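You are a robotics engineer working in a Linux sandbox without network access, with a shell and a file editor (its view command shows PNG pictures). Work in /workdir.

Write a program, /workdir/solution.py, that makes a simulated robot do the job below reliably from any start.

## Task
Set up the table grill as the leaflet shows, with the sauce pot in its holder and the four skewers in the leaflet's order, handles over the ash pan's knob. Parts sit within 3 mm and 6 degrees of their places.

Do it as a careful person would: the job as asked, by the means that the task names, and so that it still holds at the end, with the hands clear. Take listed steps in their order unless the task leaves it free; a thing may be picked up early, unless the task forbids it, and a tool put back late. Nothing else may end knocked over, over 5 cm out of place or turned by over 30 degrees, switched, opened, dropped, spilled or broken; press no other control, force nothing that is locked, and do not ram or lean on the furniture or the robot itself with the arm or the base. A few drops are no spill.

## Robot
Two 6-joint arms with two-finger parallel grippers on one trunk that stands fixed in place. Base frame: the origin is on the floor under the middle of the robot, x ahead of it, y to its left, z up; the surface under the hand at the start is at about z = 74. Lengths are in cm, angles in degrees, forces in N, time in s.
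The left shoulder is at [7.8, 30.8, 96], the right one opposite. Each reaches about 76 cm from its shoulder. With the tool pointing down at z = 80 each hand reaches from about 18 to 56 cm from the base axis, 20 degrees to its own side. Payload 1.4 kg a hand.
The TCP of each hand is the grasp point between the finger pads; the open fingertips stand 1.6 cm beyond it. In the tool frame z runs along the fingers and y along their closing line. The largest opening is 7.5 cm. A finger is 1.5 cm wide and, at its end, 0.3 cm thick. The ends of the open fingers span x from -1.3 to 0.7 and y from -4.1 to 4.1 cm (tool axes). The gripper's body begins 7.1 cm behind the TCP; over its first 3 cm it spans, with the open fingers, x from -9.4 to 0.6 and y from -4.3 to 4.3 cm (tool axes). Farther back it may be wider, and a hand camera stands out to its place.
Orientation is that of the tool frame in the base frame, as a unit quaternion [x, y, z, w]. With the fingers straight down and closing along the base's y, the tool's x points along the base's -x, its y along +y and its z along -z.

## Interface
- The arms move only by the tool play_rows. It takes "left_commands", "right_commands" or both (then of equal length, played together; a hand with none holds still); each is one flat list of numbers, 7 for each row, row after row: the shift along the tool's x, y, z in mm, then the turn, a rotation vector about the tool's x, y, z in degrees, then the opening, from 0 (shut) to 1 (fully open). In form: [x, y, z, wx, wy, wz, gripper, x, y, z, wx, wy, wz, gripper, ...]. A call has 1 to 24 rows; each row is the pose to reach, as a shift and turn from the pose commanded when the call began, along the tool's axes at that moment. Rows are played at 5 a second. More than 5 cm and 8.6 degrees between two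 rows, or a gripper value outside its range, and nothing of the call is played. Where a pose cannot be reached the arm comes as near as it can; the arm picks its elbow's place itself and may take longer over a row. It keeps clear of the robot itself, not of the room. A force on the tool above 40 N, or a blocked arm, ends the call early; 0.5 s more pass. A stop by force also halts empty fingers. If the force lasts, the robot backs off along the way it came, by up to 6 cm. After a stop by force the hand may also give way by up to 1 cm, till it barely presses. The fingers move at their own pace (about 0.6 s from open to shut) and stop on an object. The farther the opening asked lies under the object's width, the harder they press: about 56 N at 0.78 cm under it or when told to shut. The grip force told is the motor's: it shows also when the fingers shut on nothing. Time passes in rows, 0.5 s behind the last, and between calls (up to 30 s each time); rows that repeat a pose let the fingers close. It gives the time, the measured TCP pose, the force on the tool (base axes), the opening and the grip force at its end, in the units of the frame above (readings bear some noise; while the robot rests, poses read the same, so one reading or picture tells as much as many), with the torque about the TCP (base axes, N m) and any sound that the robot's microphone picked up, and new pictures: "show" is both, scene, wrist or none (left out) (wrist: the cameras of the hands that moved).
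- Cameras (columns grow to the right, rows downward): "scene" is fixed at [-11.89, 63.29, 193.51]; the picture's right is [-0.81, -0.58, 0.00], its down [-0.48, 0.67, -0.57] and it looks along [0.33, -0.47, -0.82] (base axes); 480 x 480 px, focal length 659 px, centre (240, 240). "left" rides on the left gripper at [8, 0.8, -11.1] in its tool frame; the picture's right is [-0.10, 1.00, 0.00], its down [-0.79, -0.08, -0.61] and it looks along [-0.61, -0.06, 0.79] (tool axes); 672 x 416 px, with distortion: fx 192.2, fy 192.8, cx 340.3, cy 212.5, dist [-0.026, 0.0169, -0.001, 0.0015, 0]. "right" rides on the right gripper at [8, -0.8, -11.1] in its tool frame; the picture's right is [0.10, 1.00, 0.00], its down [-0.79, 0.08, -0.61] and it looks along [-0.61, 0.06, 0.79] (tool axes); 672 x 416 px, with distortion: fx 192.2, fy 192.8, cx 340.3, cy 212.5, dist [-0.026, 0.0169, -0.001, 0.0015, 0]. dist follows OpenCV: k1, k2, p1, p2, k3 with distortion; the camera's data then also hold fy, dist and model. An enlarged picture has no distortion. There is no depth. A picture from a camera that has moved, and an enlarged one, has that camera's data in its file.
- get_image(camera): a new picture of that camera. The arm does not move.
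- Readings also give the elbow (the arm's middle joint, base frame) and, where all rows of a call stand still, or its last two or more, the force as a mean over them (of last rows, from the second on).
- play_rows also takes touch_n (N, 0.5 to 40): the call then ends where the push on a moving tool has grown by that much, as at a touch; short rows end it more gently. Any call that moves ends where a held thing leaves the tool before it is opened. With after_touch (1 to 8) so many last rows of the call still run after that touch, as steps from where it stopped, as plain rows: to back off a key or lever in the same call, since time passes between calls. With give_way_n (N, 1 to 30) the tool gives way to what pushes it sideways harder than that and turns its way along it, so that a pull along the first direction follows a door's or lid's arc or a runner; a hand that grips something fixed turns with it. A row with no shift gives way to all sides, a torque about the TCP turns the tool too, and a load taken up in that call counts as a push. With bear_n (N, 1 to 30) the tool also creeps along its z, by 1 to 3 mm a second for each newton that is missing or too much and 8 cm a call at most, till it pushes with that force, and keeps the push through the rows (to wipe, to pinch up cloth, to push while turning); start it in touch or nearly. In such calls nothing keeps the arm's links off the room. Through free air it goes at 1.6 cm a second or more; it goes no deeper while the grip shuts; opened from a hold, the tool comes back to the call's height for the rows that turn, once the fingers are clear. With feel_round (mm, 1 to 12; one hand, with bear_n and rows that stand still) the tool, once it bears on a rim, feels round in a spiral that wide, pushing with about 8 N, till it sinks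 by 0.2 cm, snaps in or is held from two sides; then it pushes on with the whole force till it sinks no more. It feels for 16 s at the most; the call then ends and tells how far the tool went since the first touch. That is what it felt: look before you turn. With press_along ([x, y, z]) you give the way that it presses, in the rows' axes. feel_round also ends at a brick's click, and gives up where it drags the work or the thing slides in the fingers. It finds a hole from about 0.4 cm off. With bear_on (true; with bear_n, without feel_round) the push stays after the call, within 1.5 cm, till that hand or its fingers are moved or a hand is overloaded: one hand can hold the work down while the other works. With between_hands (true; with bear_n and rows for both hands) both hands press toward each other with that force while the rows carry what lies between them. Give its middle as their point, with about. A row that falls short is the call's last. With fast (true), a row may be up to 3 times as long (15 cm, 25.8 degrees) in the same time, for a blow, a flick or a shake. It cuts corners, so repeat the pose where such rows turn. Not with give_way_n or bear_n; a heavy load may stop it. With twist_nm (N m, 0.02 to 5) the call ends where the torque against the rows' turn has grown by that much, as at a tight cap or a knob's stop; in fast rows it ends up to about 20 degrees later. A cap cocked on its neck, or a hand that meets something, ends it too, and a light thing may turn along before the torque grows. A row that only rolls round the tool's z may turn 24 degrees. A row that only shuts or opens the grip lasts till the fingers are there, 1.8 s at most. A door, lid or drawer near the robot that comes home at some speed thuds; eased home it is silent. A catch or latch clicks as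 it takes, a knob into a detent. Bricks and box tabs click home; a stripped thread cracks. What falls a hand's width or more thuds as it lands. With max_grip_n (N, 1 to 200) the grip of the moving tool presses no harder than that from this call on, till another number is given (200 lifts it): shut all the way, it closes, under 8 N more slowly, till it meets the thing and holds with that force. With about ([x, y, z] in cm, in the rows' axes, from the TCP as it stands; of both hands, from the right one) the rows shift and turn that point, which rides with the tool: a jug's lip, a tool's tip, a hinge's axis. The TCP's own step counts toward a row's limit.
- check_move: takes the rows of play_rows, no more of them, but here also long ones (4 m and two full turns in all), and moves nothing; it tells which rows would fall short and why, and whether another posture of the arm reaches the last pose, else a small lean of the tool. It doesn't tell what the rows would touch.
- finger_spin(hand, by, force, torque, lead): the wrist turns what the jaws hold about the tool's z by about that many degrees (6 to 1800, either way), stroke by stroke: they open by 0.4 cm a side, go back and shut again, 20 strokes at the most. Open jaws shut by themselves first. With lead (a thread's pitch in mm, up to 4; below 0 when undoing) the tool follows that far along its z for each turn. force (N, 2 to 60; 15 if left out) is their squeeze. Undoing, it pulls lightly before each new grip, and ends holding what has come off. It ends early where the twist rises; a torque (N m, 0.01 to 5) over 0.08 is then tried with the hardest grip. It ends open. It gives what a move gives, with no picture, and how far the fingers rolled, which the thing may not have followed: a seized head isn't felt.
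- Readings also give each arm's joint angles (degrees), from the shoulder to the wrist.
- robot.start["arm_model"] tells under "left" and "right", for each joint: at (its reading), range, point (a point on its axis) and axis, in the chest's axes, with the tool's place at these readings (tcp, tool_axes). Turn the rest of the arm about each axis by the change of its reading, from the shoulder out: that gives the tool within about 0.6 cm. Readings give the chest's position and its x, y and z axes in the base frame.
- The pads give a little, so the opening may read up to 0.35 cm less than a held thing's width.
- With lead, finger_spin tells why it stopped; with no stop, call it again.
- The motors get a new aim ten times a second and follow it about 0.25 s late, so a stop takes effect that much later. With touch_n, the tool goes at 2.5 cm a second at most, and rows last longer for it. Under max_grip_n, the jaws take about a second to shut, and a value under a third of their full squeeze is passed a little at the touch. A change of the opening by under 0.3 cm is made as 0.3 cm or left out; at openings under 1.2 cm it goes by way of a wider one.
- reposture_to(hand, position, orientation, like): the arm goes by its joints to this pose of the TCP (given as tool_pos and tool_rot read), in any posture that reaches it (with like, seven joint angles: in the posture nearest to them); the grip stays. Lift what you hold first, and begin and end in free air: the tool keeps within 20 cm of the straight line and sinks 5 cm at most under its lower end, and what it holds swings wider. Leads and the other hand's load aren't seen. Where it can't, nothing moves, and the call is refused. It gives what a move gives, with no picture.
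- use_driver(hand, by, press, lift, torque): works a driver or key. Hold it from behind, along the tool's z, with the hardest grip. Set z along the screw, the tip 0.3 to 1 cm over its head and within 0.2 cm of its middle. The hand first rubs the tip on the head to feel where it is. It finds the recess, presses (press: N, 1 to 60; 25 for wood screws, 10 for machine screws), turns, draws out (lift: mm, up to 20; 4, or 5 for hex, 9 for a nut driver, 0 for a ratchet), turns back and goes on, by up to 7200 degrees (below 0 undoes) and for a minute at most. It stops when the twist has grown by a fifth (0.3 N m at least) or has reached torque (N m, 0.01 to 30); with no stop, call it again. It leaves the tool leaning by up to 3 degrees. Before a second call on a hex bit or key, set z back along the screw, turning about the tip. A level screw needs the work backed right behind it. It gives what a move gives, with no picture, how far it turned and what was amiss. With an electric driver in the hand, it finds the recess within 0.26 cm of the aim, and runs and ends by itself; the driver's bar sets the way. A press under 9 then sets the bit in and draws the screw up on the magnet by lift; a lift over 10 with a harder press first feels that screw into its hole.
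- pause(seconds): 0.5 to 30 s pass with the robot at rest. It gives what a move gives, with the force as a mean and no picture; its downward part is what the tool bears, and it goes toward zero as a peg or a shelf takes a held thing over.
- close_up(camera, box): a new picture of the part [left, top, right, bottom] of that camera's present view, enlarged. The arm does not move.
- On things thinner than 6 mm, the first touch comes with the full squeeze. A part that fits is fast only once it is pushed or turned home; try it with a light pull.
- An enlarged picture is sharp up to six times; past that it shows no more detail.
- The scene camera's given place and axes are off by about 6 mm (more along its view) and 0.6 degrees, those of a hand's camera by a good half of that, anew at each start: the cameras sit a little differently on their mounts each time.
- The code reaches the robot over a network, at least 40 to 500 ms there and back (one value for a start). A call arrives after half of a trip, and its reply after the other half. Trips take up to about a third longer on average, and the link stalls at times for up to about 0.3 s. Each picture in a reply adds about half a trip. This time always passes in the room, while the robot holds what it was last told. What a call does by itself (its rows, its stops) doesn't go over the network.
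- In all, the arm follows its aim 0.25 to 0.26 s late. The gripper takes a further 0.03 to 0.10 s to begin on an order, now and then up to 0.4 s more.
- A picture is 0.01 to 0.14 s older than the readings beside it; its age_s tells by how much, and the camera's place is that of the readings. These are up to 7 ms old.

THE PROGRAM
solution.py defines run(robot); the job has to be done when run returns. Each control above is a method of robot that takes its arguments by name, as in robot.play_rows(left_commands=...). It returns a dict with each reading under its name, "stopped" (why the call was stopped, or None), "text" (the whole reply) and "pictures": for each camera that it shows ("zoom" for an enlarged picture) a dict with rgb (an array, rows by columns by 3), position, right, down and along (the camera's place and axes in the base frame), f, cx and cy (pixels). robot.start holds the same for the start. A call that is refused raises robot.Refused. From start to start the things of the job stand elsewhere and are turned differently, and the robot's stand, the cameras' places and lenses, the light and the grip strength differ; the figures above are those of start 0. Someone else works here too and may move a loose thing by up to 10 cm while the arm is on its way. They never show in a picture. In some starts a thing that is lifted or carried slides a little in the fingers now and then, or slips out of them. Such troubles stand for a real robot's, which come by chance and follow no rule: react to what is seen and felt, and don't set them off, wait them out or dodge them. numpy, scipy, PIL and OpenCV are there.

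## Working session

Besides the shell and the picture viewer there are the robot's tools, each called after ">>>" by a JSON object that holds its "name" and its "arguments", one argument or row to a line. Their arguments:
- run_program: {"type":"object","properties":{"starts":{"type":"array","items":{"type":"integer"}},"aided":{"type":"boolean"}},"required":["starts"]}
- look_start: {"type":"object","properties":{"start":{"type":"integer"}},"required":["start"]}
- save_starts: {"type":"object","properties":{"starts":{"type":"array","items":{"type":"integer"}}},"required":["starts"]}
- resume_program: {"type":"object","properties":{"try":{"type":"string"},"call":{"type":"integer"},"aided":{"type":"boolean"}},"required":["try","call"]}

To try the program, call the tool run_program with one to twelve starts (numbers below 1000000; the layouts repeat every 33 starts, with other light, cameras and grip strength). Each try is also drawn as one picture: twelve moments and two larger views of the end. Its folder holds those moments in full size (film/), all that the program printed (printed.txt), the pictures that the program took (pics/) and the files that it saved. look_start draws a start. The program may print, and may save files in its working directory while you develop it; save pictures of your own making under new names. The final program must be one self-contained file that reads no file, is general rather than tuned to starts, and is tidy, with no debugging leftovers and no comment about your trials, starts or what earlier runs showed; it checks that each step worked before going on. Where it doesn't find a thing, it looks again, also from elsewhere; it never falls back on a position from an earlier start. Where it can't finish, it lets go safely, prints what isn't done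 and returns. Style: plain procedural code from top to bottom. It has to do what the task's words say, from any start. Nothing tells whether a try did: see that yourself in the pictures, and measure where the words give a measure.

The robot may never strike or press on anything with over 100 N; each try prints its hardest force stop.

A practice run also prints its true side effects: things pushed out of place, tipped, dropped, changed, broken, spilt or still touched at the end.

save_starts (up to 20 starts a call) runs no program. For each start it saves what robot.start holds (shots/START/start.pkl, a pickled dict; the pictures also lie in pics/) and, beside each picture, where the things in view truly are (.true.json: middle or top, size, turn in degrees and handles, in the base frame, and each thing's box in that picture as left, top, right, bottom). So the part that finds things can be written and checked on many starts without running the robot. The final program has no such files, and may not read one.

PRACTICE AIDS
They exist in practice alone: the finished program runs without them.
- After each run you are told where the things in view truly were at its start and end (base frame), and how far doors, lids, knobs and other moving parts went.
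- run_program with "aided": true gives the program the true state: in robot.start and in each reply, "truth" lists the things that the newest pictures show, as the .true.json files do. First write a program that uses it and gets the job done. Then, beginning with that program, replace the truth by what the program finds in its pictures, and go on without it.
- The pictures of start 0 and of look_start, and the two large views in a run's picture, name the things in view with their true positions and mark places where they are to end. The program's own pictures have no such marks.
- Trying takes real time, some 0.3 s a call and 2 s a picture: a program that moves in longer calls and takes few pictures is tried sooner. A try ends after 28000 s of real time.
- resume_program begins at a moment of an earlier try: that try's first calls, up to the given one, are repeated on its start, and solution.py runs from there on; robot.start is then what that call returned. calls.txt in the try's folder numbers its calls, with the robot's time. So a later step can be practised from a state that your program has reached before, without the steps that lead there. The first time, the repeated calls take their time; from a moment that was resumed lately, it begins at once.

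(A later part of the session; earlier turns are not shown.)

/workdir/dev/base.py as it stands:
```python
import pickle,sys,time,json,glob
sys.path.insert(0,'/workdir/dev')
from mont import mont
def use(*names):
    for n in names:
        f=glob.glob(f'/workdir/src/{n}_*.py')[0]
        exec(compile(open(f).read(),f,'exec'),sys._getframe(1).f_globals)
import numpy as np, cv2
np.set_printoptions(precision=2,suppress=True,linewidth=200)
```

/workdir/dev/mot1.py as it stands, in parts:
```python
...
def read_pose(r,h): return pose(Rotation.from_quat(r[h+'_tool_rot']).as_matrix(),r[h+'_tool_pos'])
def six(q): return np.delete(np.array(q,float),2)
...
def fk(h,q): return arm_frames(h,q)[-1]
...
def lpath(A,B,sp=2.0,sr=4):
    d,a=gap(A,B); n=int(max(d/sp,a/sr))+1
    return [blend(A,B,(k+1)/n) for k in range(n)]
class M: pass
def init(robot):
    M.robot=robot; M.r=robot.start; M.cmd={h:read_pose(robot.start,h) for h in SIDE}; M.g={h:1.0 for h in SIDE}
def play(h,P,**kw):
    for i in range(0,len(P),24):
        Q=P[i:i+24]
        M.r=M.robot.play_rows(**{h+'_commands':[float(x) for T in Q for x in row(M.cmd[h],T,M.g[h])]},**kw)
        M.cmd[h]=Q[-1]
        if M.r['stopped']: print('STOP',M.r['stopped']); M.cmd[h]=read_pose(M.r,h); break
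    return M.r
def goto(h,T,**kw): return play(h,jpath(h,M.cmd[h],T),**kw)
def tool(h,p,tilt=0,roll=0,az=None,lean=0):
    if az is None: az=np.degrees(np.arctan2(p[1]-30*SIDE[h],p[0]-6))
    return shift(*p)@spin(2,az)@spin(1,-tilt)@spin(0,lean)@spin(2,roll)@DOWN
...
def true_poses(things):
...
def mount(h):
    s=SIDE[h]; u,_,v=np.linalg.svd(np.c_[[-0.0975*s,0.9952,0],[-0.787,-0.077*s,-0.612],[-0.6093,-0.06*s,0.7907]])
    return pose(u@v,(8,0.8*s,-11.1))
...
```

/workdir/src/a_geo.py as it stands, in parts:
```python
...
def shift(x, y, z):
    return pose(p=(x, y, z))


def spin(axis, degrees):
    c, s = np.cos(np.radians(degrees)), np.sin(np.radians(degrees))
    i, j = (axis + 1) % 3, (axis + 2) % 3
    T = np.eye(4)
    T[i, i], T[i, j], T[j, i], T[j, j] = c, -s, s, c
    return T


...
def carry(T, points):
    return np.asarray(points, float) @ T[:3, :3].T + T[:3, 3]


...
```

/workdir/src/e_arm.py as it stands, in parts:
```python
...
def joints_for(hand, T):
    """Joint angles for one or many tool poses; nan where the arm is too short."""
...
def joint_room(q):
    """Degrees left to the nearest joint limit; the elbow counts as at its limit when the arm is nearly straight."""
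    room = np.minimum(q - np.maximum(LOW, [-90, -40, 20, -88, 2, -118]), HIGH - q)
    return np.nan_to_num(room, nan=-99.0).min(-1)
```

View /workdir/view/a.png

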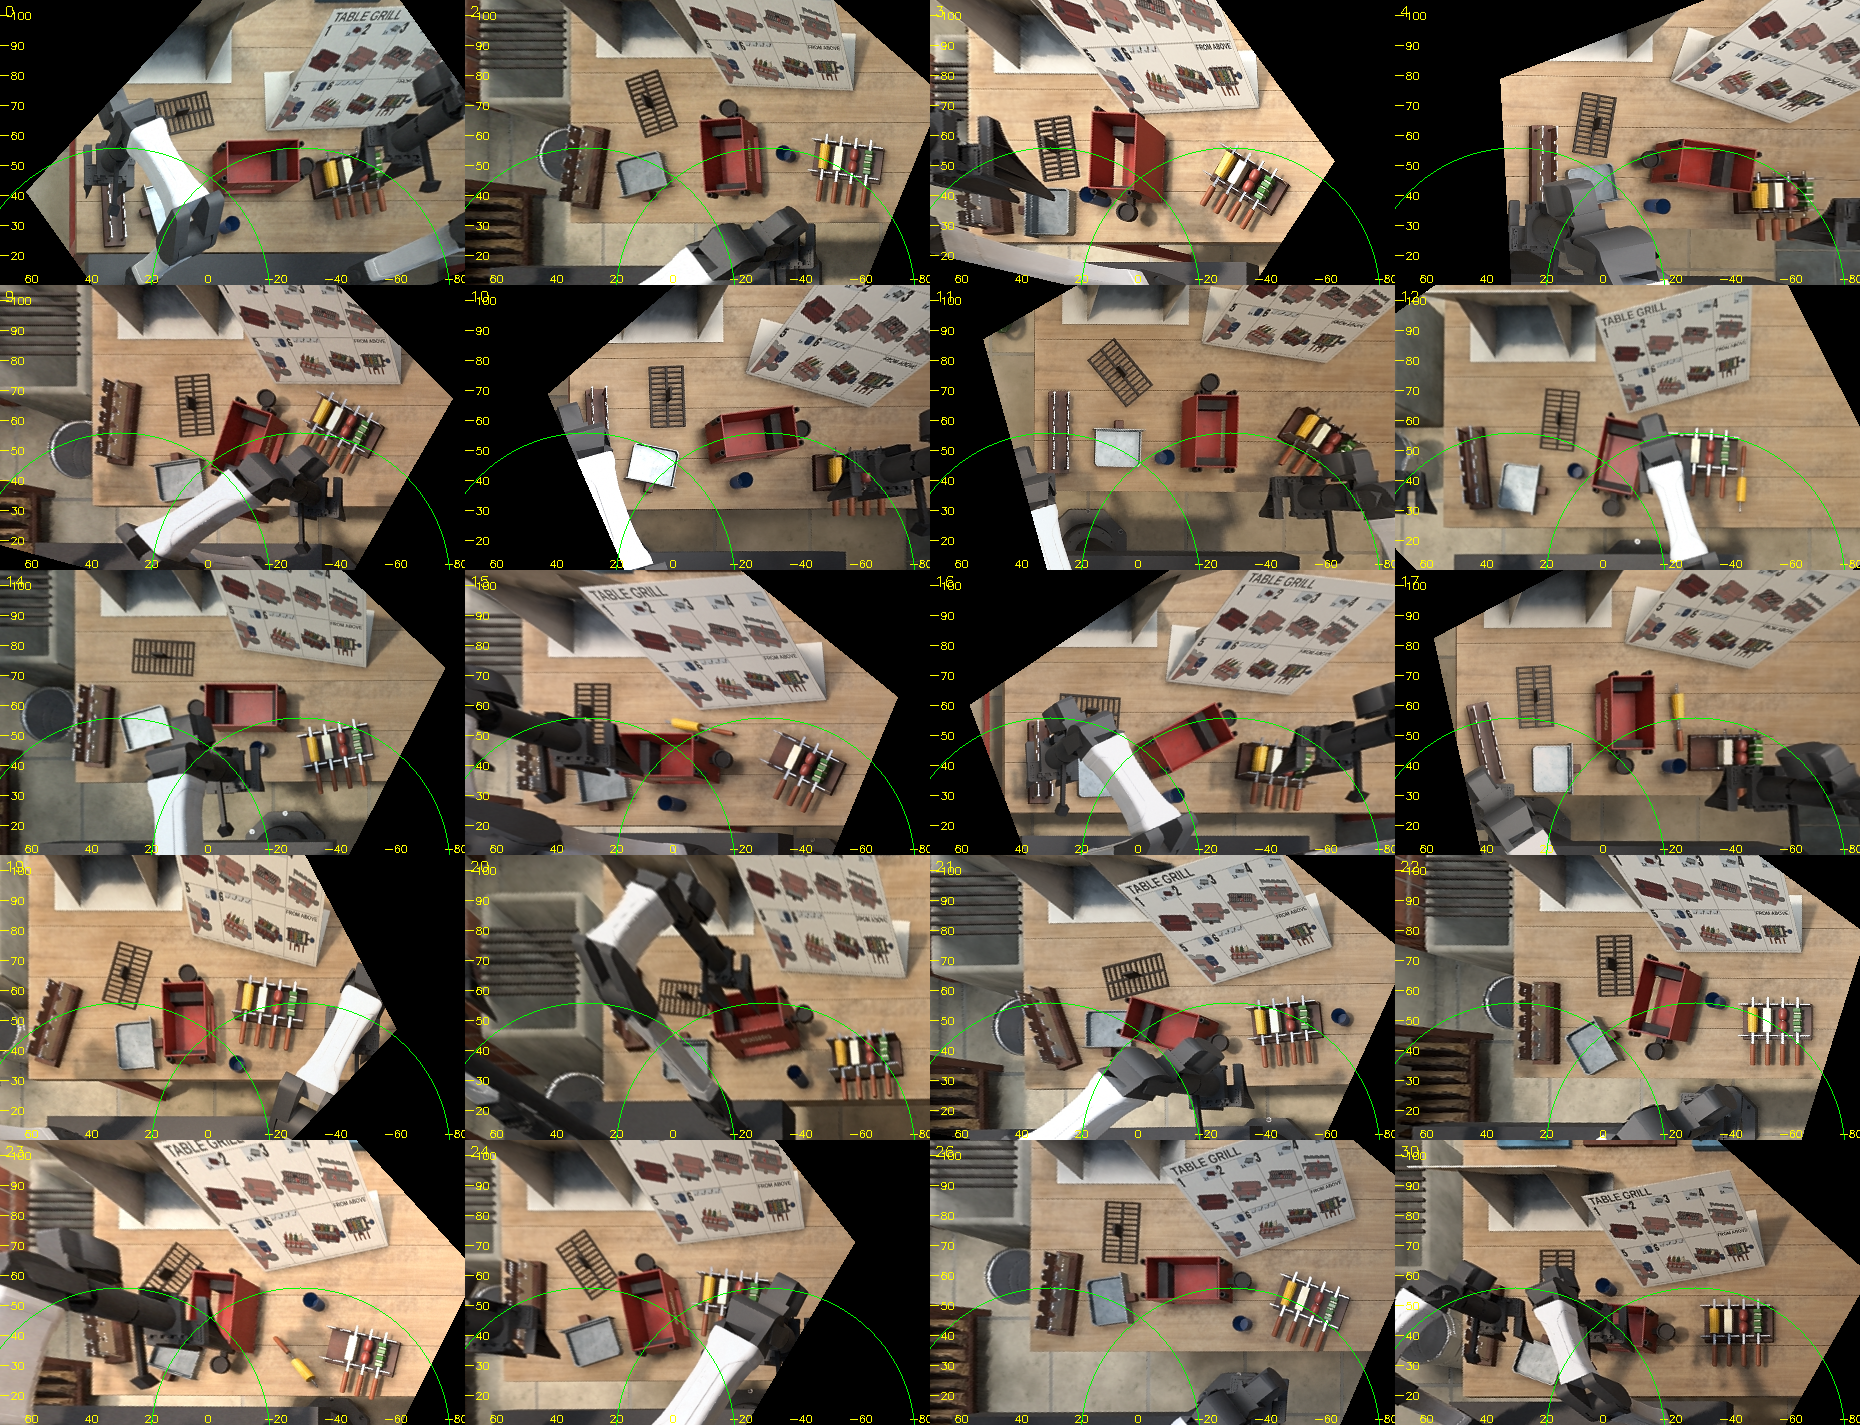

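```bash
cd /workdir; cat > solution.py <<'E'
import sys; sys.path.insert(0,'/workdir/dev')
from mot1 import *
def settle(h,T,n=2):
    for k in range(n):
        e=read_pose(M.r,h); play(h,[T@inv(e)@M.cmd[h]]*2)
def run(robot):
    init(robot); h='left'; log=[]
    W=true_poses(robot.start['truth']); G=W['grill']
    T=tool(h,(42,5,92),15,-40); goto(h,T); q0=joints_for(h,T); robot.pause(seconds=1)
    seq=list(np.arange(0,3,0.2))+list(np.arange(3,-3,-0.2))+list(np.arange(-3,2,0.5))+[2,0,2,-1,3,-2,2,2,2,-2,-2,-2]
    for a in seq:
        r=play(h,[fk(h,q0+a)]*2); log.append((a,r['t'],joints_for(h,read_pose(r,h))-q0,six(r[h+'_joint angles'])-q0))
    pickle.dump(log,open('log.pkl','wb'))
    def zoom(h,X,w):
        pic=read_pose(robot.pause(seconds=0.5),h)@mount(h); v=carry(inv(pic),X); u=192.2*v[:2]/v[2]+[340,212]
        robot.close_up(camera=h,box=[int(max(0,u[0]-w)),int(max(0,u[1]-w*0.62)),int(min(672,u[0]+w)),int(min(416,u[1]+w*0.62))])
    X=carry(G,(-11.8,-5,9.2))
    T=tool(h,X+[4,0,5],0,0,az=0); goto(h,T); settle(h,T); zoom(h,X,70)
    goto(h,tool(h,(35,25,95)))
    R=W['first rail']; T=R@shift(0,0,4.8)@DOWN
    if joint_room(joints_for(h,T))<3: T=T@spin(2,180)
    M.g[h]=0.35; goto(h,shift(0,0,6)@T); settle(h,shift(0,0,6)@T); play(h,lpath(M.cmd[h],shift(0,0,-6)@M.cmd[h])); settle(h,T)
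    robot.get_image(camera=h)
    M.g[h]=0; r=play(h,[M.cmd[h]]*6); print(r[h+'_opening'],r[h+'_gripper_force'])
    play(h,lpath(M.cmd[h],shift(0,0,8)@M.cmd[h],1)); r=robot.get_image(camera=h); print([t for t in r['truth'] if t['name']=='notched rail'],M.r[h+'_tool_pos'])
    robot.close_up(camera=h,box=[140,0,540,248])
    T=tool(h,(38,12,92),0,0,az=-30); goto(h,T); settle(h,T)
    T2=tool('right',(40,-12,92),35,0,az=70); goto('right',T2); settle('right',T2)
    robot.get_image(camera='right')
    for s in(-1,1): zoom('right',carry(read_pose(M.r,h),(s*11.8,0,3.5)),60)
    T2=tool('right',carry(G,(16,-2,13)),0,0,az=0); goto('right',shift(0,0,6)@T2);goto('right',T2); settle('right',T2); zoom('right',carry(G,(16,0,5)),90)
    goto(h,shift(0,0,8)@R@shift(0,0,4.8)@DOWN@spin(2,0 if joint_room(joints_for(h,R@shift(0,0,4.8)@DOWN))>3 else 180))
    robot.get_image(camera='scene')
E
```

```text
(no output)
```

>>> {"name": "run_program", "arguments": {
  "starts": [25],
  "aided": true
}}

```text
start 25: the program crashed; ended at 64 s after 61 calls; force stops 0; side effects: none; picture: runs/009_start25/film.png
truly, at the start (base frame, cm): table grill middle [50.0, -8.1, 78.6], turned -90.0 degrees; ash pan middle [38.1, 23.8, 75.4], turned -90.0 degrees; fire grate middle [63.4, 21.0, 75.6], turned -57.0 degrees; notched rail middle [48.0, 40.0, 77.4], turned 0.0 degrees; notched rail middle [48.0, 35.6, 77.4], turned 0.0 degrees; sausage skewer middle [45.5, -40.7, 77.3], turned -90.0 degrees; maize skewer middle [45.5, -31.1, 77.3], turned -90.0 degrees; pepper skewer middle [45.5, -45.5, 77.3], turned -90.0 degrees; cheese skewer middle [45.5, -35.9, 77.3], turned -90.0 degrees; sauce pot middle [32.7, -14.9, 76.2], turned 158.0 degrees; rail stand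 middle [48.0, 37.8, 75.0], turned -90.0 degrees; skewer rest middle [49.0, -38.3, 76.3], turned -90.0 degrees
truly, at the end (base frame, cm): table grill middle [50.0, -8.1, 78.6], turned -90.0 degrees; ash pan middle [38.1, 23.8, 75.4], turned -90.0 degrees; fire grate middle [63.4, 21.0, 75.6], turned -57.0 degrees; notched rail middle [48.0, 40.0, 77.4], turned 0.0 degrees; notched rail middle [48.0, 35.6, 77.4], turned 0.0 degrees; sausage skewer middle [45.5, -40.7, 77.3], turned -90.0 degrees; maize skewer middle [45.5, -31.1, 77.3], turned -90.0 degrees; pepper skewer middle [45.5, -45.5, 77.3], turned -90.0 degrees; cheese skewer middle [45.5, -35.9, 77.3], turned -90.0 degrees; sauce pot middle [32.7, -14.9, 76.2], turned 158.0 degrees; rail stand middle [48.0, 37.8, 75.0], turned -90.0 degrees; skewer rest middle [49.0, -38.3, 76.3], turned -90.0 degrees
Traceback (most recent call last):
  File "solution.py", line 12, in run
    r=play(h,[fk(h,q0+a)]*2); log.append((a,r['t'],joints_for(h,read_pose(r,h))-q0,six(r[h+'_joint angles'])-q0))
  File "/workdir/dev/mot1.py", line 24, in play
    M.r=M.robot.play_rows(**{h+'_commands':[float(x) for T in Q for x in row(M.cmd[h],T,M.g[h])]},**kw)
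        ~~~~~~~~~~~~~~~~~^^^^^^^^^^^^^^^^^^^^^^^^^^^^^^^^^^^^^^^^^^^^^^^^^^^^^^^^^^^^^^^^^^^^^^^^^^^^^^
Refused: row 1 steps farther than a row can; nothing moved
```

```bash
cd /workdir && ls && ls src dev runs && wc -l src/* dev/*.py && cat src/a_geo.py src/b_shape.py src/c_things.py
```

```text
dev
pics
runs
shots
solution.py
src
start0
view
dev:
__pycache__
base.py
cal.pkl
cal.py
cal2.py
dims.py
k0.py
kin.py
lay.py
lay2.py
mont.py
mot0.py
mot1.py
sheet.py
v1.py
v2.py
v3.py
v4.py

runs:
003_start3
004_start3
005_start2
006_start10
006_start14
006_start17
006_start18
006_start25
006_start26
006_start28
006_start33
006_start36
006_start4
006_start40
006_start7
007_start17
007_start2
007_start25
008_start25
009_start25

src:
a_geo.py
b_shape.py
c_things.py
d_fit.py
e_arm.py
   70 src/a_geo.py
   79 src/b_shape.py
   86 src/c_things.py
  177 src/d_fit.py
   44 src/e_arm.py
    9 dev/base.py
   38 dev/cal.py
   33 dev/cal2.py
  147 dev/dims.py
   37 dev/k0.py
   45 dev/kin.py
   15 dev/lay.py
   29 dev/lay2.py
   16 dev/mont.py
   32 dev/mot0.py
   61 dev/mot1.py
   12 dev/sheet.py
   11 dev/v1.py
    9 dev/v2.py
   36 dev/v3.py
   12 dev/v4.py
  998 total
import cv2
import numpy as np
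from scipy.spatial.transform import Rotation

TABLE = 74.0
SIDE = {"left": 1.0, "right": -1.0}
OTHER = {"left": "right", "right": "left"}
UP = np.array([0.0, 0.0, 1.0])


# ---------------------------------------------------------------- poses (4 x 4 matrices; cm, degrees)

def pose(R=None, p=(0, 0, 0)):
    T = np.eye(4)
    if R is not None:
        T[:3, :3] = R
    T[:3, 3] = p
    return T


def shift(x, y, z):
    return pose(p=(x, y, z))


def spin(axis, degrees):
    c, s = np.cos(np.radians(degrees)), np.sin(np.radians(degrees))
    i, j = (axis + 1) % 3, (axis + 2) % 3
    T = np.eye(4)
    T[i, i], T[i, j], T[j, i], T[j, j] = c, -s, s, c
    return T


def flat(x, y, yaw, z=TABLE):
    return shift(x, y, z) @ spin(2, yaw)


def inv(T):
    return pose(T[:3, :3].T, -T[:3, :3].T @ T[:3, 3])


def carry(T, points):
    return np.asarray(points, float) @ T[:3, :3].T + T[:3, 3]


def to_six(T):
    return np.r_[T[:3, 3], Rotation.from_matrix(T[:3, :3]).as_rotvec(degrees=True)]


def from_six(v):
    return pose(Rotation.from_rotvec(np.array(v[3:], float), degrees=True).as_matrix(), v[:3])


def gap(A, B):
    """Distance and angle between two poses."""
    v = to_six(inv(A) @ B)
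    return np.linalg.norm(v[:3]), np.linalg.norm(v[3:])


def yaw_of(T):
    return np.degrees(np.arctan2(T[1, 0], T[0, 0]))


def unit(v):
    return v / np.maximum(np.linalg.norm(v, axis=-1, keepdims=True), 1e-9)


def blend(A, B, t):
    return A @ from_six(to_six(inv(A) @ B) * t)


# ---------------------------------------------------------------- shapes, made of convex prisms

def prism(outline, a, b, axis=2, scale=1.0):
    """A convex outline drawn out from a to b along an axis; its far end may be scaled."""
    outline = np.array(outline, float)
    far = outline.mean(0) + (outline - outline.mean(0)) * scale
    return np.array([np.insert(outline, axis, a, 1), np.insert(far, axis, b, 1)])


def box(x0, x1, y0, y1, z0, z1):
    return prism([(x0, y0), (x1, y0), (x1, y1), (x0, y1)], z0, z1)


def rod(u, v, radius, a, b, axis=2, scale=1.0, sides=20):
    t = np.arange(sides) * 2 * np.pi / sides
    return prism(np.c_[u + radius * np.cos(t), v + radius * np.sin(t)], a, b, axis, scale)


def wall(p, q, thick, z0, z1):
    """An upright wall on the left of the line from p to q."""
    p, q = np.array(p, float), np.array(q, float)
    n = unit(np.array([p[1] - q[1], q[0] - p[0]])) * thick
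    return prism([p, q, q + n, p + n], z0, z1)


def faces_of(solid):
    low, high = solid
    normals = np.cross(np.roll(low, -1, 0) - low, high - low)
    caps = [np.cross(end[1] - end[0], end[2] - end[0]) for end in solid]
    normals, anchors = unit(np.vstack([normals, caps])), np.vstack([low, low[0], high[0]])
    normals *= np.sign(np.sum(normals * (anchors - solid.mean((0, 1))), 1))[:, None]
    return np.c_[normals, -np.sum(normals * anchors, 1)]


def depth_outside(shape, points):
    """How far points lie outside a shape (never more than the true distance; below 0 inside)."""
    side = points @ shape["planes"][:, :3].T + shape["planes"][:, 3]
    return np.maximum.reduceat(side, shape["starts"], 1).min(1)


def hull(solids):
    planes = [faces_of(s) for s in solids]
    corners = np.vstack([s.reshape(-1, 3) for s in solids])
    middle = (corners.min(0) + corners.max(0)) / 2
    return {"planes": np.vstack(planes), "starts": np.cumsum([0] + [len(p) for p in planes[:-1]]), "corners": corners,
            "middle": middle, "radius": np.linalg.norm(corners - middle, axis=1).max()}


def make_shape(parts, rings=(), step=0.35):
    """parts: (colour, solid) pairs; rings: solids of which only the top outline shows, like the mouth of a hole."""
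    shape = hull([solid for _, solid in parts])
    rows, skin = [], []
    for number, (colour, solid) in enumerate(list(parts) + [("", r) for r in rings]):
        normals, n = faces_of(solid)[:, :3], solid.shape[1]
        for i in range(n):
            j = (i + 1) % n
            edges = [(solid[1, i], solid[1, j], normals[i], normals[n + 1])]
            if colour:
                edges += [(solid[0, i], solid[0, j], normals[i], normals[n]),
                          (solid[0, j], solid[1, j], normals[i], normals[j])]
            for a, b, n1, n2 in edges:
                length = np.linalg.norm(b - a)
                count = int(np.ceil(length / step - 1e-6))
                for t in (np.arange(count) + 0.5) / count:
                    rows.append(np.r_[a + (b - a) * t, unit(b - a), n1 if colour else n2, n2, length / count,
                                      not colour or n1 @ n2 < 0.8, number])
    rows = np.array(rows)
    p, n1, n2 = rows[:, :3], rows[:, 6:9], rows[:, 9:12]
    along1, along2 = unit(n2 - n1 * np.sum(n1 * n2, 1)[:, None]), unit(n1 - n2 * np.sum(n1 * n2, 1)[:, None])
    buried = depth_outside(shape, p + 0.03 * unit(n1 + n2)) < 0
    covered1 = depth_outside(shape, p + 0.03 * (n1 - along1)) < 0
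    covered2 = depth_outside(shape, p + 0.03 * (n2 - along2)) < 0
    rows[covered1, 6:9], rows[covered2, 9:12] = n2[covered1], n1[covered2]
    rows = rows[np.where(buried, covered1 != covered2, ~(covered1 | covered2))]
    shape.update(points=rows[:, :3], runs=rows[:, 3:6], n1=rows[:, 6:9], n2=rows[:, 9:12], lengths=rows[:, 12],
                 sharp=rows[:, 13] > 0, part=rows[:, 14].astype(int), parts=parts)
    return shape


# ---------------------------------------------------------------- the things of the job, each in its own frame

def grill_shape():
    """Origin on the table under the box; x toward the pot's holder, the slot for the ash pan on the -y side."""
    parts = [("red", box(-11, 11, -6.5, 6.5, 1.04, 1.4)), ("red", box(-11, 11, 6.13, 6.5, 1.4, 9.2)),
             ("red", box(-7.75, 7.75, -6.5, -6.13, 3.88, 9.2)),
             ("black", rod(16, 0, 2.8, 4.6, 5.72, sides=28)), ("black", box(11, 13.4, -0.97, 0.97, 4.2, 5.0))]
    rings = [rod(16, 0, 2.45, 4.6, 5.72, sides=28)]
    for s in (-1, 1):
        parts += [("red", box(s * 10.63, s * 11, -6.13, 6.13, 1.4, 9.2)), ("red", box(s * 7.75, s * 11, -6.5, -6.13, 1.4, 9.2)),
                  ("black", box(s * 7.75, s * 10.63, -6.13, 6.13, 1.4, 4.58))]
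        parts += [("black", rod(s * 11.8, y, 0.9, 6.62, 9.17, sides=16)) for y in (-5, 5)]
        rings += [rod(s * 11.8, y, 0.46, 6.62, 9.17, sides=12) for y in (-5, 5)]
    return make_shape(parts, rings)


def pan_shape():
    """Origin at the foot of the front plate's back; the tray runs along +y, the knob along -y."""
    rim = [(-7.55, 0), (7.55, 0), (7.55, 11.3), (6.65, 12.2), (-6.65, 12.2), (-7.55, 11.3)]
    parts = [("steel", box(-8.4, 8.4, -0.3, 0, 0, 2.8)), ("steel", prism(rim, 0, 0.35)),
             ("brown", box(-1.28, 1.28, -3.1, -0.3, 0.5, 2.3))]
    return make_shape(parts + [("steel", wall(rim[i - 1], rim[i], 0.26, 0.35, 1.78)) for i in range(6)])


def grate_shape():
    parts = [("black", box(-9.65, 9.65, -0.37, 0.37, 0, 0.42)), ("black", box(-1.9, 1.9, -0.36, 0.36, 0.42, 3.2))]
    for s in (-1, 1):
        parts += [("black", box(-10.2, 10.2, s * 5.05, s * 5.8, 0, 0.42)), ("black", box(s * 9.65, s * 10.2, -5.05, 5.05, 0, 0.42))]
    parts += [("black", box(x - 0.28, x + 0.28, -5.05, 5.05, 0, 0.42)) for x in 1.805 * np.arange(-4.5, 5)]
    return make_shape(parts, step=0.6)


def notched_plate(half, foot, top, y):
    """The solids of an upright plate with four notches for skewers."""
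    floor = top - 1.45
    solids = [prism([(-half, foot), (half, foot), (half, floor), (-half, floor)], y - 0.15, y + 0.15, 1)]
    for k in range(5):
        a, b = (k - 2.5) * 4.8, (k - 1.5) * 4.8
        outline = [(a + 0.5, floor), (a + 0.5, top - 0.77), (a + 1.09, top)] if k else [(-half, floor), (-half, top)]
        outline += [(b - 1.09, top), (b - 0.5, top - 0.77), (b - 0.5, floor)] if k < 4 else [(half, top), (half, floor)]
        solids.append(prism(outline, y - 0.15, y + 0.15, 1))
    return [("mirror", solid) for solid in solids]


def rail_shape():
    """Origin midway between the lower ends of its two pins."""
    return make_shape(notched_plate(11.8, 2.82, 5.98, 0) + [("mirror", rod(x, 0, 0.38, 0, 6, sides=12)) for x in (-11.8, 11.8)])


def stand_shape():
    holes = [rod(x, y, 0.52, 0, 2, sides=12) for x in (-11.8, 11.8) for y in (-2.2, 2.2)]
    return make_shape([("brown", box(-13.5, 13.5, -3.4, 3.4, 0, 2))], holes)


def rest_shape():
    return make_shape([("brown", box(-11.38, 11.38, -6, 6, 0, 1.25))]
                      + notched_plate(11.38, 1.25, 4.57, -5) + notched_plate(11.38, 1.25, 4.57, 5))


def pot_shape():
    return make_shape([("blue", rod(0, 0, 2.1, 0, 4.35, scale=2.47 / 2.1, sides=32))])


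def skewer_shape(food):
    """Origin in the middle of the food; the blade lies flat and points along +y."""
    parts = [("handle", rod(0, 0, 0.79, -14.5, -7.53, 1, sides=16)), ("mirror", box(-0.33, 0.33, -7.53, 7.6, -0.1, 0.1))]
    if food == "maize":
        parts.append(("yellow", rod(0, 0, 1.5, -3.92, 3.92, 1, sides=16)))
    if food == "cheese":
        parts.append(("cream", box(-1.27, 1.27, -3.88, 3.88, -0.95, 0.95)))
    if food == "pepper":
        parts += [("green", box(-1.16, 1.16, y - 0.7, y + 0.7, -1.16, 1.16)) for y in 2.07 * np.arange(-1.5, 2)]
    if food == "sausage":
        for y in (-1.96, 1.96):
            parts += [("red", rod(0, 0, 1.34, y - 1, y + 1, 1, sides=16))]
            parts += [("red", rod(0, 0, 1.34, y + s, y + s * 1.96, 1, 0.6, sides=16)) for s in (-1, 1)]
    return make_shape(parts)


FOODS = ("sausage", "maize", "pepper", "cheese")
RAILS = ("first rail", "second rail")
SHAPES = {"grill": grill_shape(), "ash pan": pan_shape(), "grate": grate_shape(), "rail stand": stand_shape(),
          "skewer rest": rest_shape(), "pot": pot_shape(), **{name: rail_shape() for name in RAILS},
          **{food: skewer_shape(food) for food in FOODS}}
```

```bash
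cd /workdir && cat src/d_fit.py src/e_arm.py
```

```text
# ---------------------------------------------------------------- fitting shapes to the edges in pictures

def prepare(shot):
    """A picture without distortion, with its lens, its camera's given pose and a pyramid for edge search."""
    rgb, f, cx, cy = shot["rgb"], shot["f"], shot["cx"] - 0.5, shot["cy"] - 0.5
    if "dist" in shot:
        lens = np.array([[f, 0, cx], [0, shot["fy"], cy], [0, 0, 1]])
        rgb = cv2.undistort(rgb, lens, np.array(shot["dist"]), None, np.array([[f, 0, cx], [0, f, cy], [0, 0, 1]]))
    u, _, v = np.linalg.svd(np.c_[shot["right"], shot["down"], shot["along"]])
    tone = rgb.astype(np.float32)
    return {"rgb": rgb, "f": f, "centre": np.array([cx, cy]), "given": pose(u @ v, shot["position"]),
            "size": np.array(rgb.shape[1::-1]), "tones": [cv2.GaussianBlur(tone, (0, 0), s) for s in (0.8, 1.6, 3.2)]}


def project(picture, seen):
    """Pixels of points given in the camera's axes."""
    return picture["f"] * seen[..., :2] / np.maximum(seen[..., 2:], 0.5) + picture["centre"]


def in_frame(picture, seen, border=3):
    pixels = project(picture, seen)
    return (seen[..., 2] > 1.5) & np.all((pixels > border) & (pixels < picture["size"] - 1 - border), -1)


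def sample(image, pixels):
    grid = pixels.reshape(-1, pixels.shape[-2], 2).astype(np.float32)
    parts = [cv2.remap(image, grid[i:i + 30000], None, cv2.INTER_LINEAR, borderMode=cv2.BORDER_REPLICATE)
             for i in range(0, len(grid), 30000)]
    return np.concatenate(parts).reshape(pixels.shape[:-1] + image.shape[2:])


def hidden(eye, points, blockers, slack=0.08):
    """Which points are hidden from the eye by one of the (shape, pose) pairs."""
    result = np.zeros(len(points), bool)
    rays = points - eye
    lengths = np.linalg.norm(rays, axis=1)
    for shape, T in blockers:
        middle = carry(T, shape["middle"]) - eye
        reach = np.clip(rays @ middle / lengths ** 2, 0, 1)
        near = np.flatnonzero(~result & (np.linalg.norm(rays * reach[:, None] - middle, axis=1) < shape["radius"]))
        if len(near):
            planes = shape["planes"].astype(np.float32)
            start = planes[:, :3] @ carry(inv(T), eye).astype(np.float32) + planes[:, 3] + 0.01
            rate = (rays[near] @ T[:3, :3]).astype(np.float32) @ planes[:, :3].T
            rate[np.abs(rate) < 1e-6] = 1e-6
            t = -start / rate
            enter = np.maximum.reduceat(np.where(rate < 0, t, 0), shape["starts"], 1)
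            leave = np.minimum.reduceat(np.where(rate > 0, t, 1), shape["starts"], 1)
            result[near] = np.any(enter < np.minimum(leave, 1 - slack / lengths[near, None]), 1)
    return result


def edges_in_view(picture, camera, shape, T, blockers):
    """Indices of the shape's edge points that the picture should show."""
    eye = carry(inv(T), camera[:3, 3])
    rays = unit(eye - shape["points"])
    a, b = np.sum(rays * shape["n1"], 1), np.sum(rays * shape["n2"], 1)
    shown = (a * b < 0) | (shape["sharp"] & (a > 0) & (b > 0))
    shown &= np.abs(np.sum(rays * shape["runs"], 1)) < 0.985
    index = np.flatnonzero(shown & in_frame(picture, carry(inv(camera) @ T, shape["points"])))
    return index[~hidden(camera[:3, 3], carry(T, shape["points"][index]), [(shape, T)] + list(blockers))]


def edge_lines(picture, V, shape, index):
    """Pixel, direction and length in the picture of each edge point; V is the shape's pose in the camera."""
    seen = carry(V, shape["points"][index])
    pixels = project(picture, seen)
    runs = (project(picture, seen + 0.01 * shape["runs"][index] @ V[:3, :3].T) - pixels) * 100
    return seen, pixels, unit(runs), np.linalg.norm(runs, axis=1) * shape["lengths"][index]


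def edge_strength(image, pixels, runs, offsets, stride):
    """The step in colour across each pixel's run at these offsets, and the brightness there."""
    across = runs[:, ::-1] * [1, -1]
    steps = np.r_[offsets[0] - stride, offsets, offsets[-1] + stride]
    line = pixels[:, None] + across[:, None] * steps[:, None]
    a, b, c = (sample(image, line + runs[:, None] * k * stride) for k in (-1.5, 0, 1.5))
    mean = (a + b + c) / 3
    strength = np.linalg.norm(mean[:, 2:] - mean[:, :-2], axis=2)
    strength = np.maximum(strength - 0.7 * np.linalg.norm(c - a, axis=2)[:, 1:-1], 0)
    return strength, mean[:, 1:-1].mean(2) + 25


def find_edges(picture, pixels, runs, spread):
    """For each pixel the offset across its run to the likeliest edge, and how much that edge counts."""
    level = 0 if spread < 3.5 else 1 if spread < 9 else 2
    stride = 2.0 ** level
    offsets = np.arange(-np.ceil(2.5 * spread / stride) - 1, np.ceil(2.5 * spread / stride) + 2) * stride
    g, light = edge_strength(picture["tones"][level], pixels, runs, offsets, stride)
    before, here, after = g[:, :-2], g[:, 1:-1], g[:, 2:]
    exact = offsets[1:-1] + stride * np.clip(0.5 * (after - before) / np.maximum(2 * here - before - after, 1e-6), -1, 1)
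    worth = (here >= before) * (here > after) * here ** 2 / (here ** 2 + (0.1 * light[:, 1:-1]) ** 2)
    worth *= np.exp(-0.5 * (exact / spread) ** 2)
    best = worth.argmax(1)
    rows = np.arange(len(best))
    return exact[rows, best], worth[rows, best]


def fit(poses, ties, sightings, spreads, cover=()):
    """Move the named poses so that the shapes' edges meet the pictures' edges.

    ties: (a, b, pose of b in a, its six uncertainties); a is None for the base frame.
    sightings: (picture, name of its camera, name of a thing, its shape).
    cover: (shape, name) pairs that may hide edges. spreads: how far to search in each round, in cm at the thing.
    Returns the poses, each thing's share of matched edges with their length in pixels, and the uncertainties.
    """
    poses, names = dict(poses), list(poses)
    slot = {name: slice(6 * i, 6 * i + 6) for i, name in enumerate(names)}
    shown = {}
    for turn, spread in enumerate(spreads):
        H, g = np.eye(6 * len(names)) * 1e-6, np.zeros(6 * len(names))
        matched = {}
        for a, b, T, sigma in ties:
            now = poses[b] if a is None else inv(poses[a]) @ poses[b]
            J = np.zeros((6, len(g)))
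            J[:, slot[b]] = np.eye(6)
            if a is not None:
                back = inv(now)
                J[:3, slot[a]] = -np.c_[back[:3, :3], np.radians(np.cross(back[:3, 3], back[:3, :3].T).T)]
                J[3:, slot[a]] = -np.c_[np.zeros((3, 3)), back[:3, :3]]
            J /= np.array(sigma)[:, None]
            H += J.T @ J
            g += J.T @ (to_six(inv(now) @ T) / sigma)
        for k, (picture, eye, name, shape) in enumerate(sightings):
            if turn % 4 == 0:
                blockers = [(s, poses[n]) for s, n in cover if s is not shape or n != name]
                shown[k] = edges_in_view(picture, poses[eye], shape, poses[name], blockers)
            if len(shown[k]) < 5:
                continue
            V = inv(poses[eye]) @ poses[name]
            seen, pixels, runs, lengths = edge_lines(picture, V, shape, shown[k])
            scale = picture["f"] / np.maximum(seen[:, 2], 2.0)
            reach = float(np.clip(spread * np.median(scale), 1.0, 24.0))
            offset, worth = find_edges(picture, pixels, runs, reach)
            across = runs[:, ::-1] * [1, -1]
            pull = np.c_[across, -np.sum(across * seen[:, :2], 1) / np.maximum(seen[:, 2], 2.0)] * scale[:, None]
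            own = pull @ V[:3, :3]
            J = np.c_[own, np.radians(np.cross(shape["points"][shown[k]], own)), -pull, -np.radians(np.cross(seen, pull))]
            weight = worth * np.minimum(lengths, 8) / 25 / (0.3 + 0.25 * reach) ** 2
            both = np.r_[slot[name], slot[eye]]
            H[np.ix_(both, both)] += J.T @ (J * weight[:, None])
            g[both] += J.T @ (weight * offset)
            matched[name] = matched.get(name, 0) + np.array([worth @ lengths, lengths.sum()])
        step = np.linalg.solve(H, g)
        for name in names:
            poses[name] = poses[name] @ from_six(step[slot[name]])
    doubt = np.sqrt(np.diag(np.linalg.inv(H)))
    shares = {name: (m[0] / m[1], m[1]) for name, m in matched.items()}
    return poses, shares, {name: doubt[slot[name]] for name in names}


def edge_maps(picture, level):
    """For eight directions of an edge, how much of such an edge lies at or near each pixel."""
    if ("maps", level) not in picture:
        tone, stride = picture["tones"][level], 2 ** level
        gx, gy = (cv2.Sobel(tone, cv2.CV_32F, a, b)[::stride, ::stride] * stride / 4 for a, b in ((1, 0), (0, 1)))
        light = tone[::stride, ::stride].mean(2) + 25
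        maps = []
        for angle in np.arange(8) * np.pi / 8:
            c, s = np.float32(np.cos(angle)), np.float32(np.sin(angle))
            g = np.maximum(np.linalg.norm(gy * c - gx * s, axis=2) - np.linalg.norm(gx * c + gy * s, axis=2), 0) / light
            g = g ** 2 / (g ** 2 + 0.15 ** 2)
            maps.append(g - 0.5 * cv2.GaussianBlur(g, (0, 0), 4))
        picture["maps", level] = np.pad(maps, ((0, 0), (1, 1), (1, 1)))
    return picture["maps", level]


def edge_scores(picture, level, seen, runs):
    """The edge maps' values under points in the camera's axes, which run in the given directions."""
    maps = edge_maps(picture, level)
    pixels = project(picture, seen)
    along = runs[..., :2] * seen[..., 2:] - seen[..., :2] * runs[..., 2:]
    bins = np.rint(np.arctan2(along[..., 1], along[..., 0]) * 8 / np.pi).astype(int) % 8
    cells = np.clip(np.rint(pixels / 2 ** level + 1), 0, np.array(maps.shape[:0:-1]) - 1).astype(int)
    return maps[bins, cells[..., 1], cells[..., 0]]


# ---------------------------------------------------------------- the arm's kinematics

LOW = np.array([-148.0, -88, 2, -88, 2, -118])
HIGH = np.array([173.0, 118, 175, 88, 178, 118])
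DOWN = spin(1, 180)


def arm_frames(hand, q):
    """The frames of the six joints and of the tool, for joint angles q."""
    s = SIDE[hand]
    steps = [shift(6, 30 * s, 96) @ spin(2, -s * q[0]), shift(2, 0, 0) @ spin(1, q[1]), shift(0, 0, 26.4) @ spin(1, q[2] - 90),
             shift(24.5, 0, 6) @ spin(1, q[3] - 90), shift(0, 0, -7.4) @ spin(0, s * (q[4] - 90)), spin(2, s * q[5]),
             shift(-4.4, 0, -16.63) @ DOWN]
    frames = [steps[0]]
    for step in steps[1:]:
        frames.append(frames[-1] @ step)
    return frames


def joints_for(hand, T):
    """Joint angles for one or many tool poses; nan where the arm is too short."""
    s, fore = SIDE[hand], np.hypot(24.5, 6)
    R = T[..., :3, :3] @ DOWN[:3, :3]
    wrist = T[..., :3, 3] + R @ [4.4, 0, 16.63] - [6, 30 * s, 96]
    heading = np.arctan2(wrist[..., 1], wrist[..., 0])
    c, n = np.cos(heading)[..., None], np.sin(heading)[..., None]
    ahead, aside = c * R[..., 0, :] + n * R[..., 1, :], c * R[..., 1, :] - n * R[..., 0, :]
    pitch = np.arctan2(ahead[..., 2], R[..., 2, 2])
    x, z = np.hypot(wrist[..., 0], wrist[..., 1]) - 2 + 7.4 * np.sin(pitch), wrist[..., 2] + 7.4 * np.cos(pitch)
    bend = (x * x + z * z - 26.4 ** 2 - fore ** 2) / (2 * 26.4 * fore)
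    bend = np.arccos(np.where(np.abs(bend) <= 1, bend, np.nan))
    shoulder = np.arctan2(x, z) - np.arctan2(fore * np.sin(bend), 26.4 + fore * np.cos(bend))
    elbow = bend + np.arctan2(6, 24.5)
    return np.degrees(np.stack([-s * heading, shoulder, elbow, pitch - shoulder - elbow + np.pi,
                                np.pi / 2 + s * np.arcsin(np.clip(-aside[..., 2], -1, 1)),
                                s * np.arctan2(aside[..., 0], aside[..., 1])], -1))


def joint_room(q):
    """Degrees left to the nearest joint limit; the elbow counts as at its limit when the arm is nearly straight."""
    room = np.minimum(q - np.maximum(LOW, [-90, -40, 20, -88, 2, -118]), HIGH - q)
    return np.nan_to_num(room, nan=-99.0).min(-1)
```

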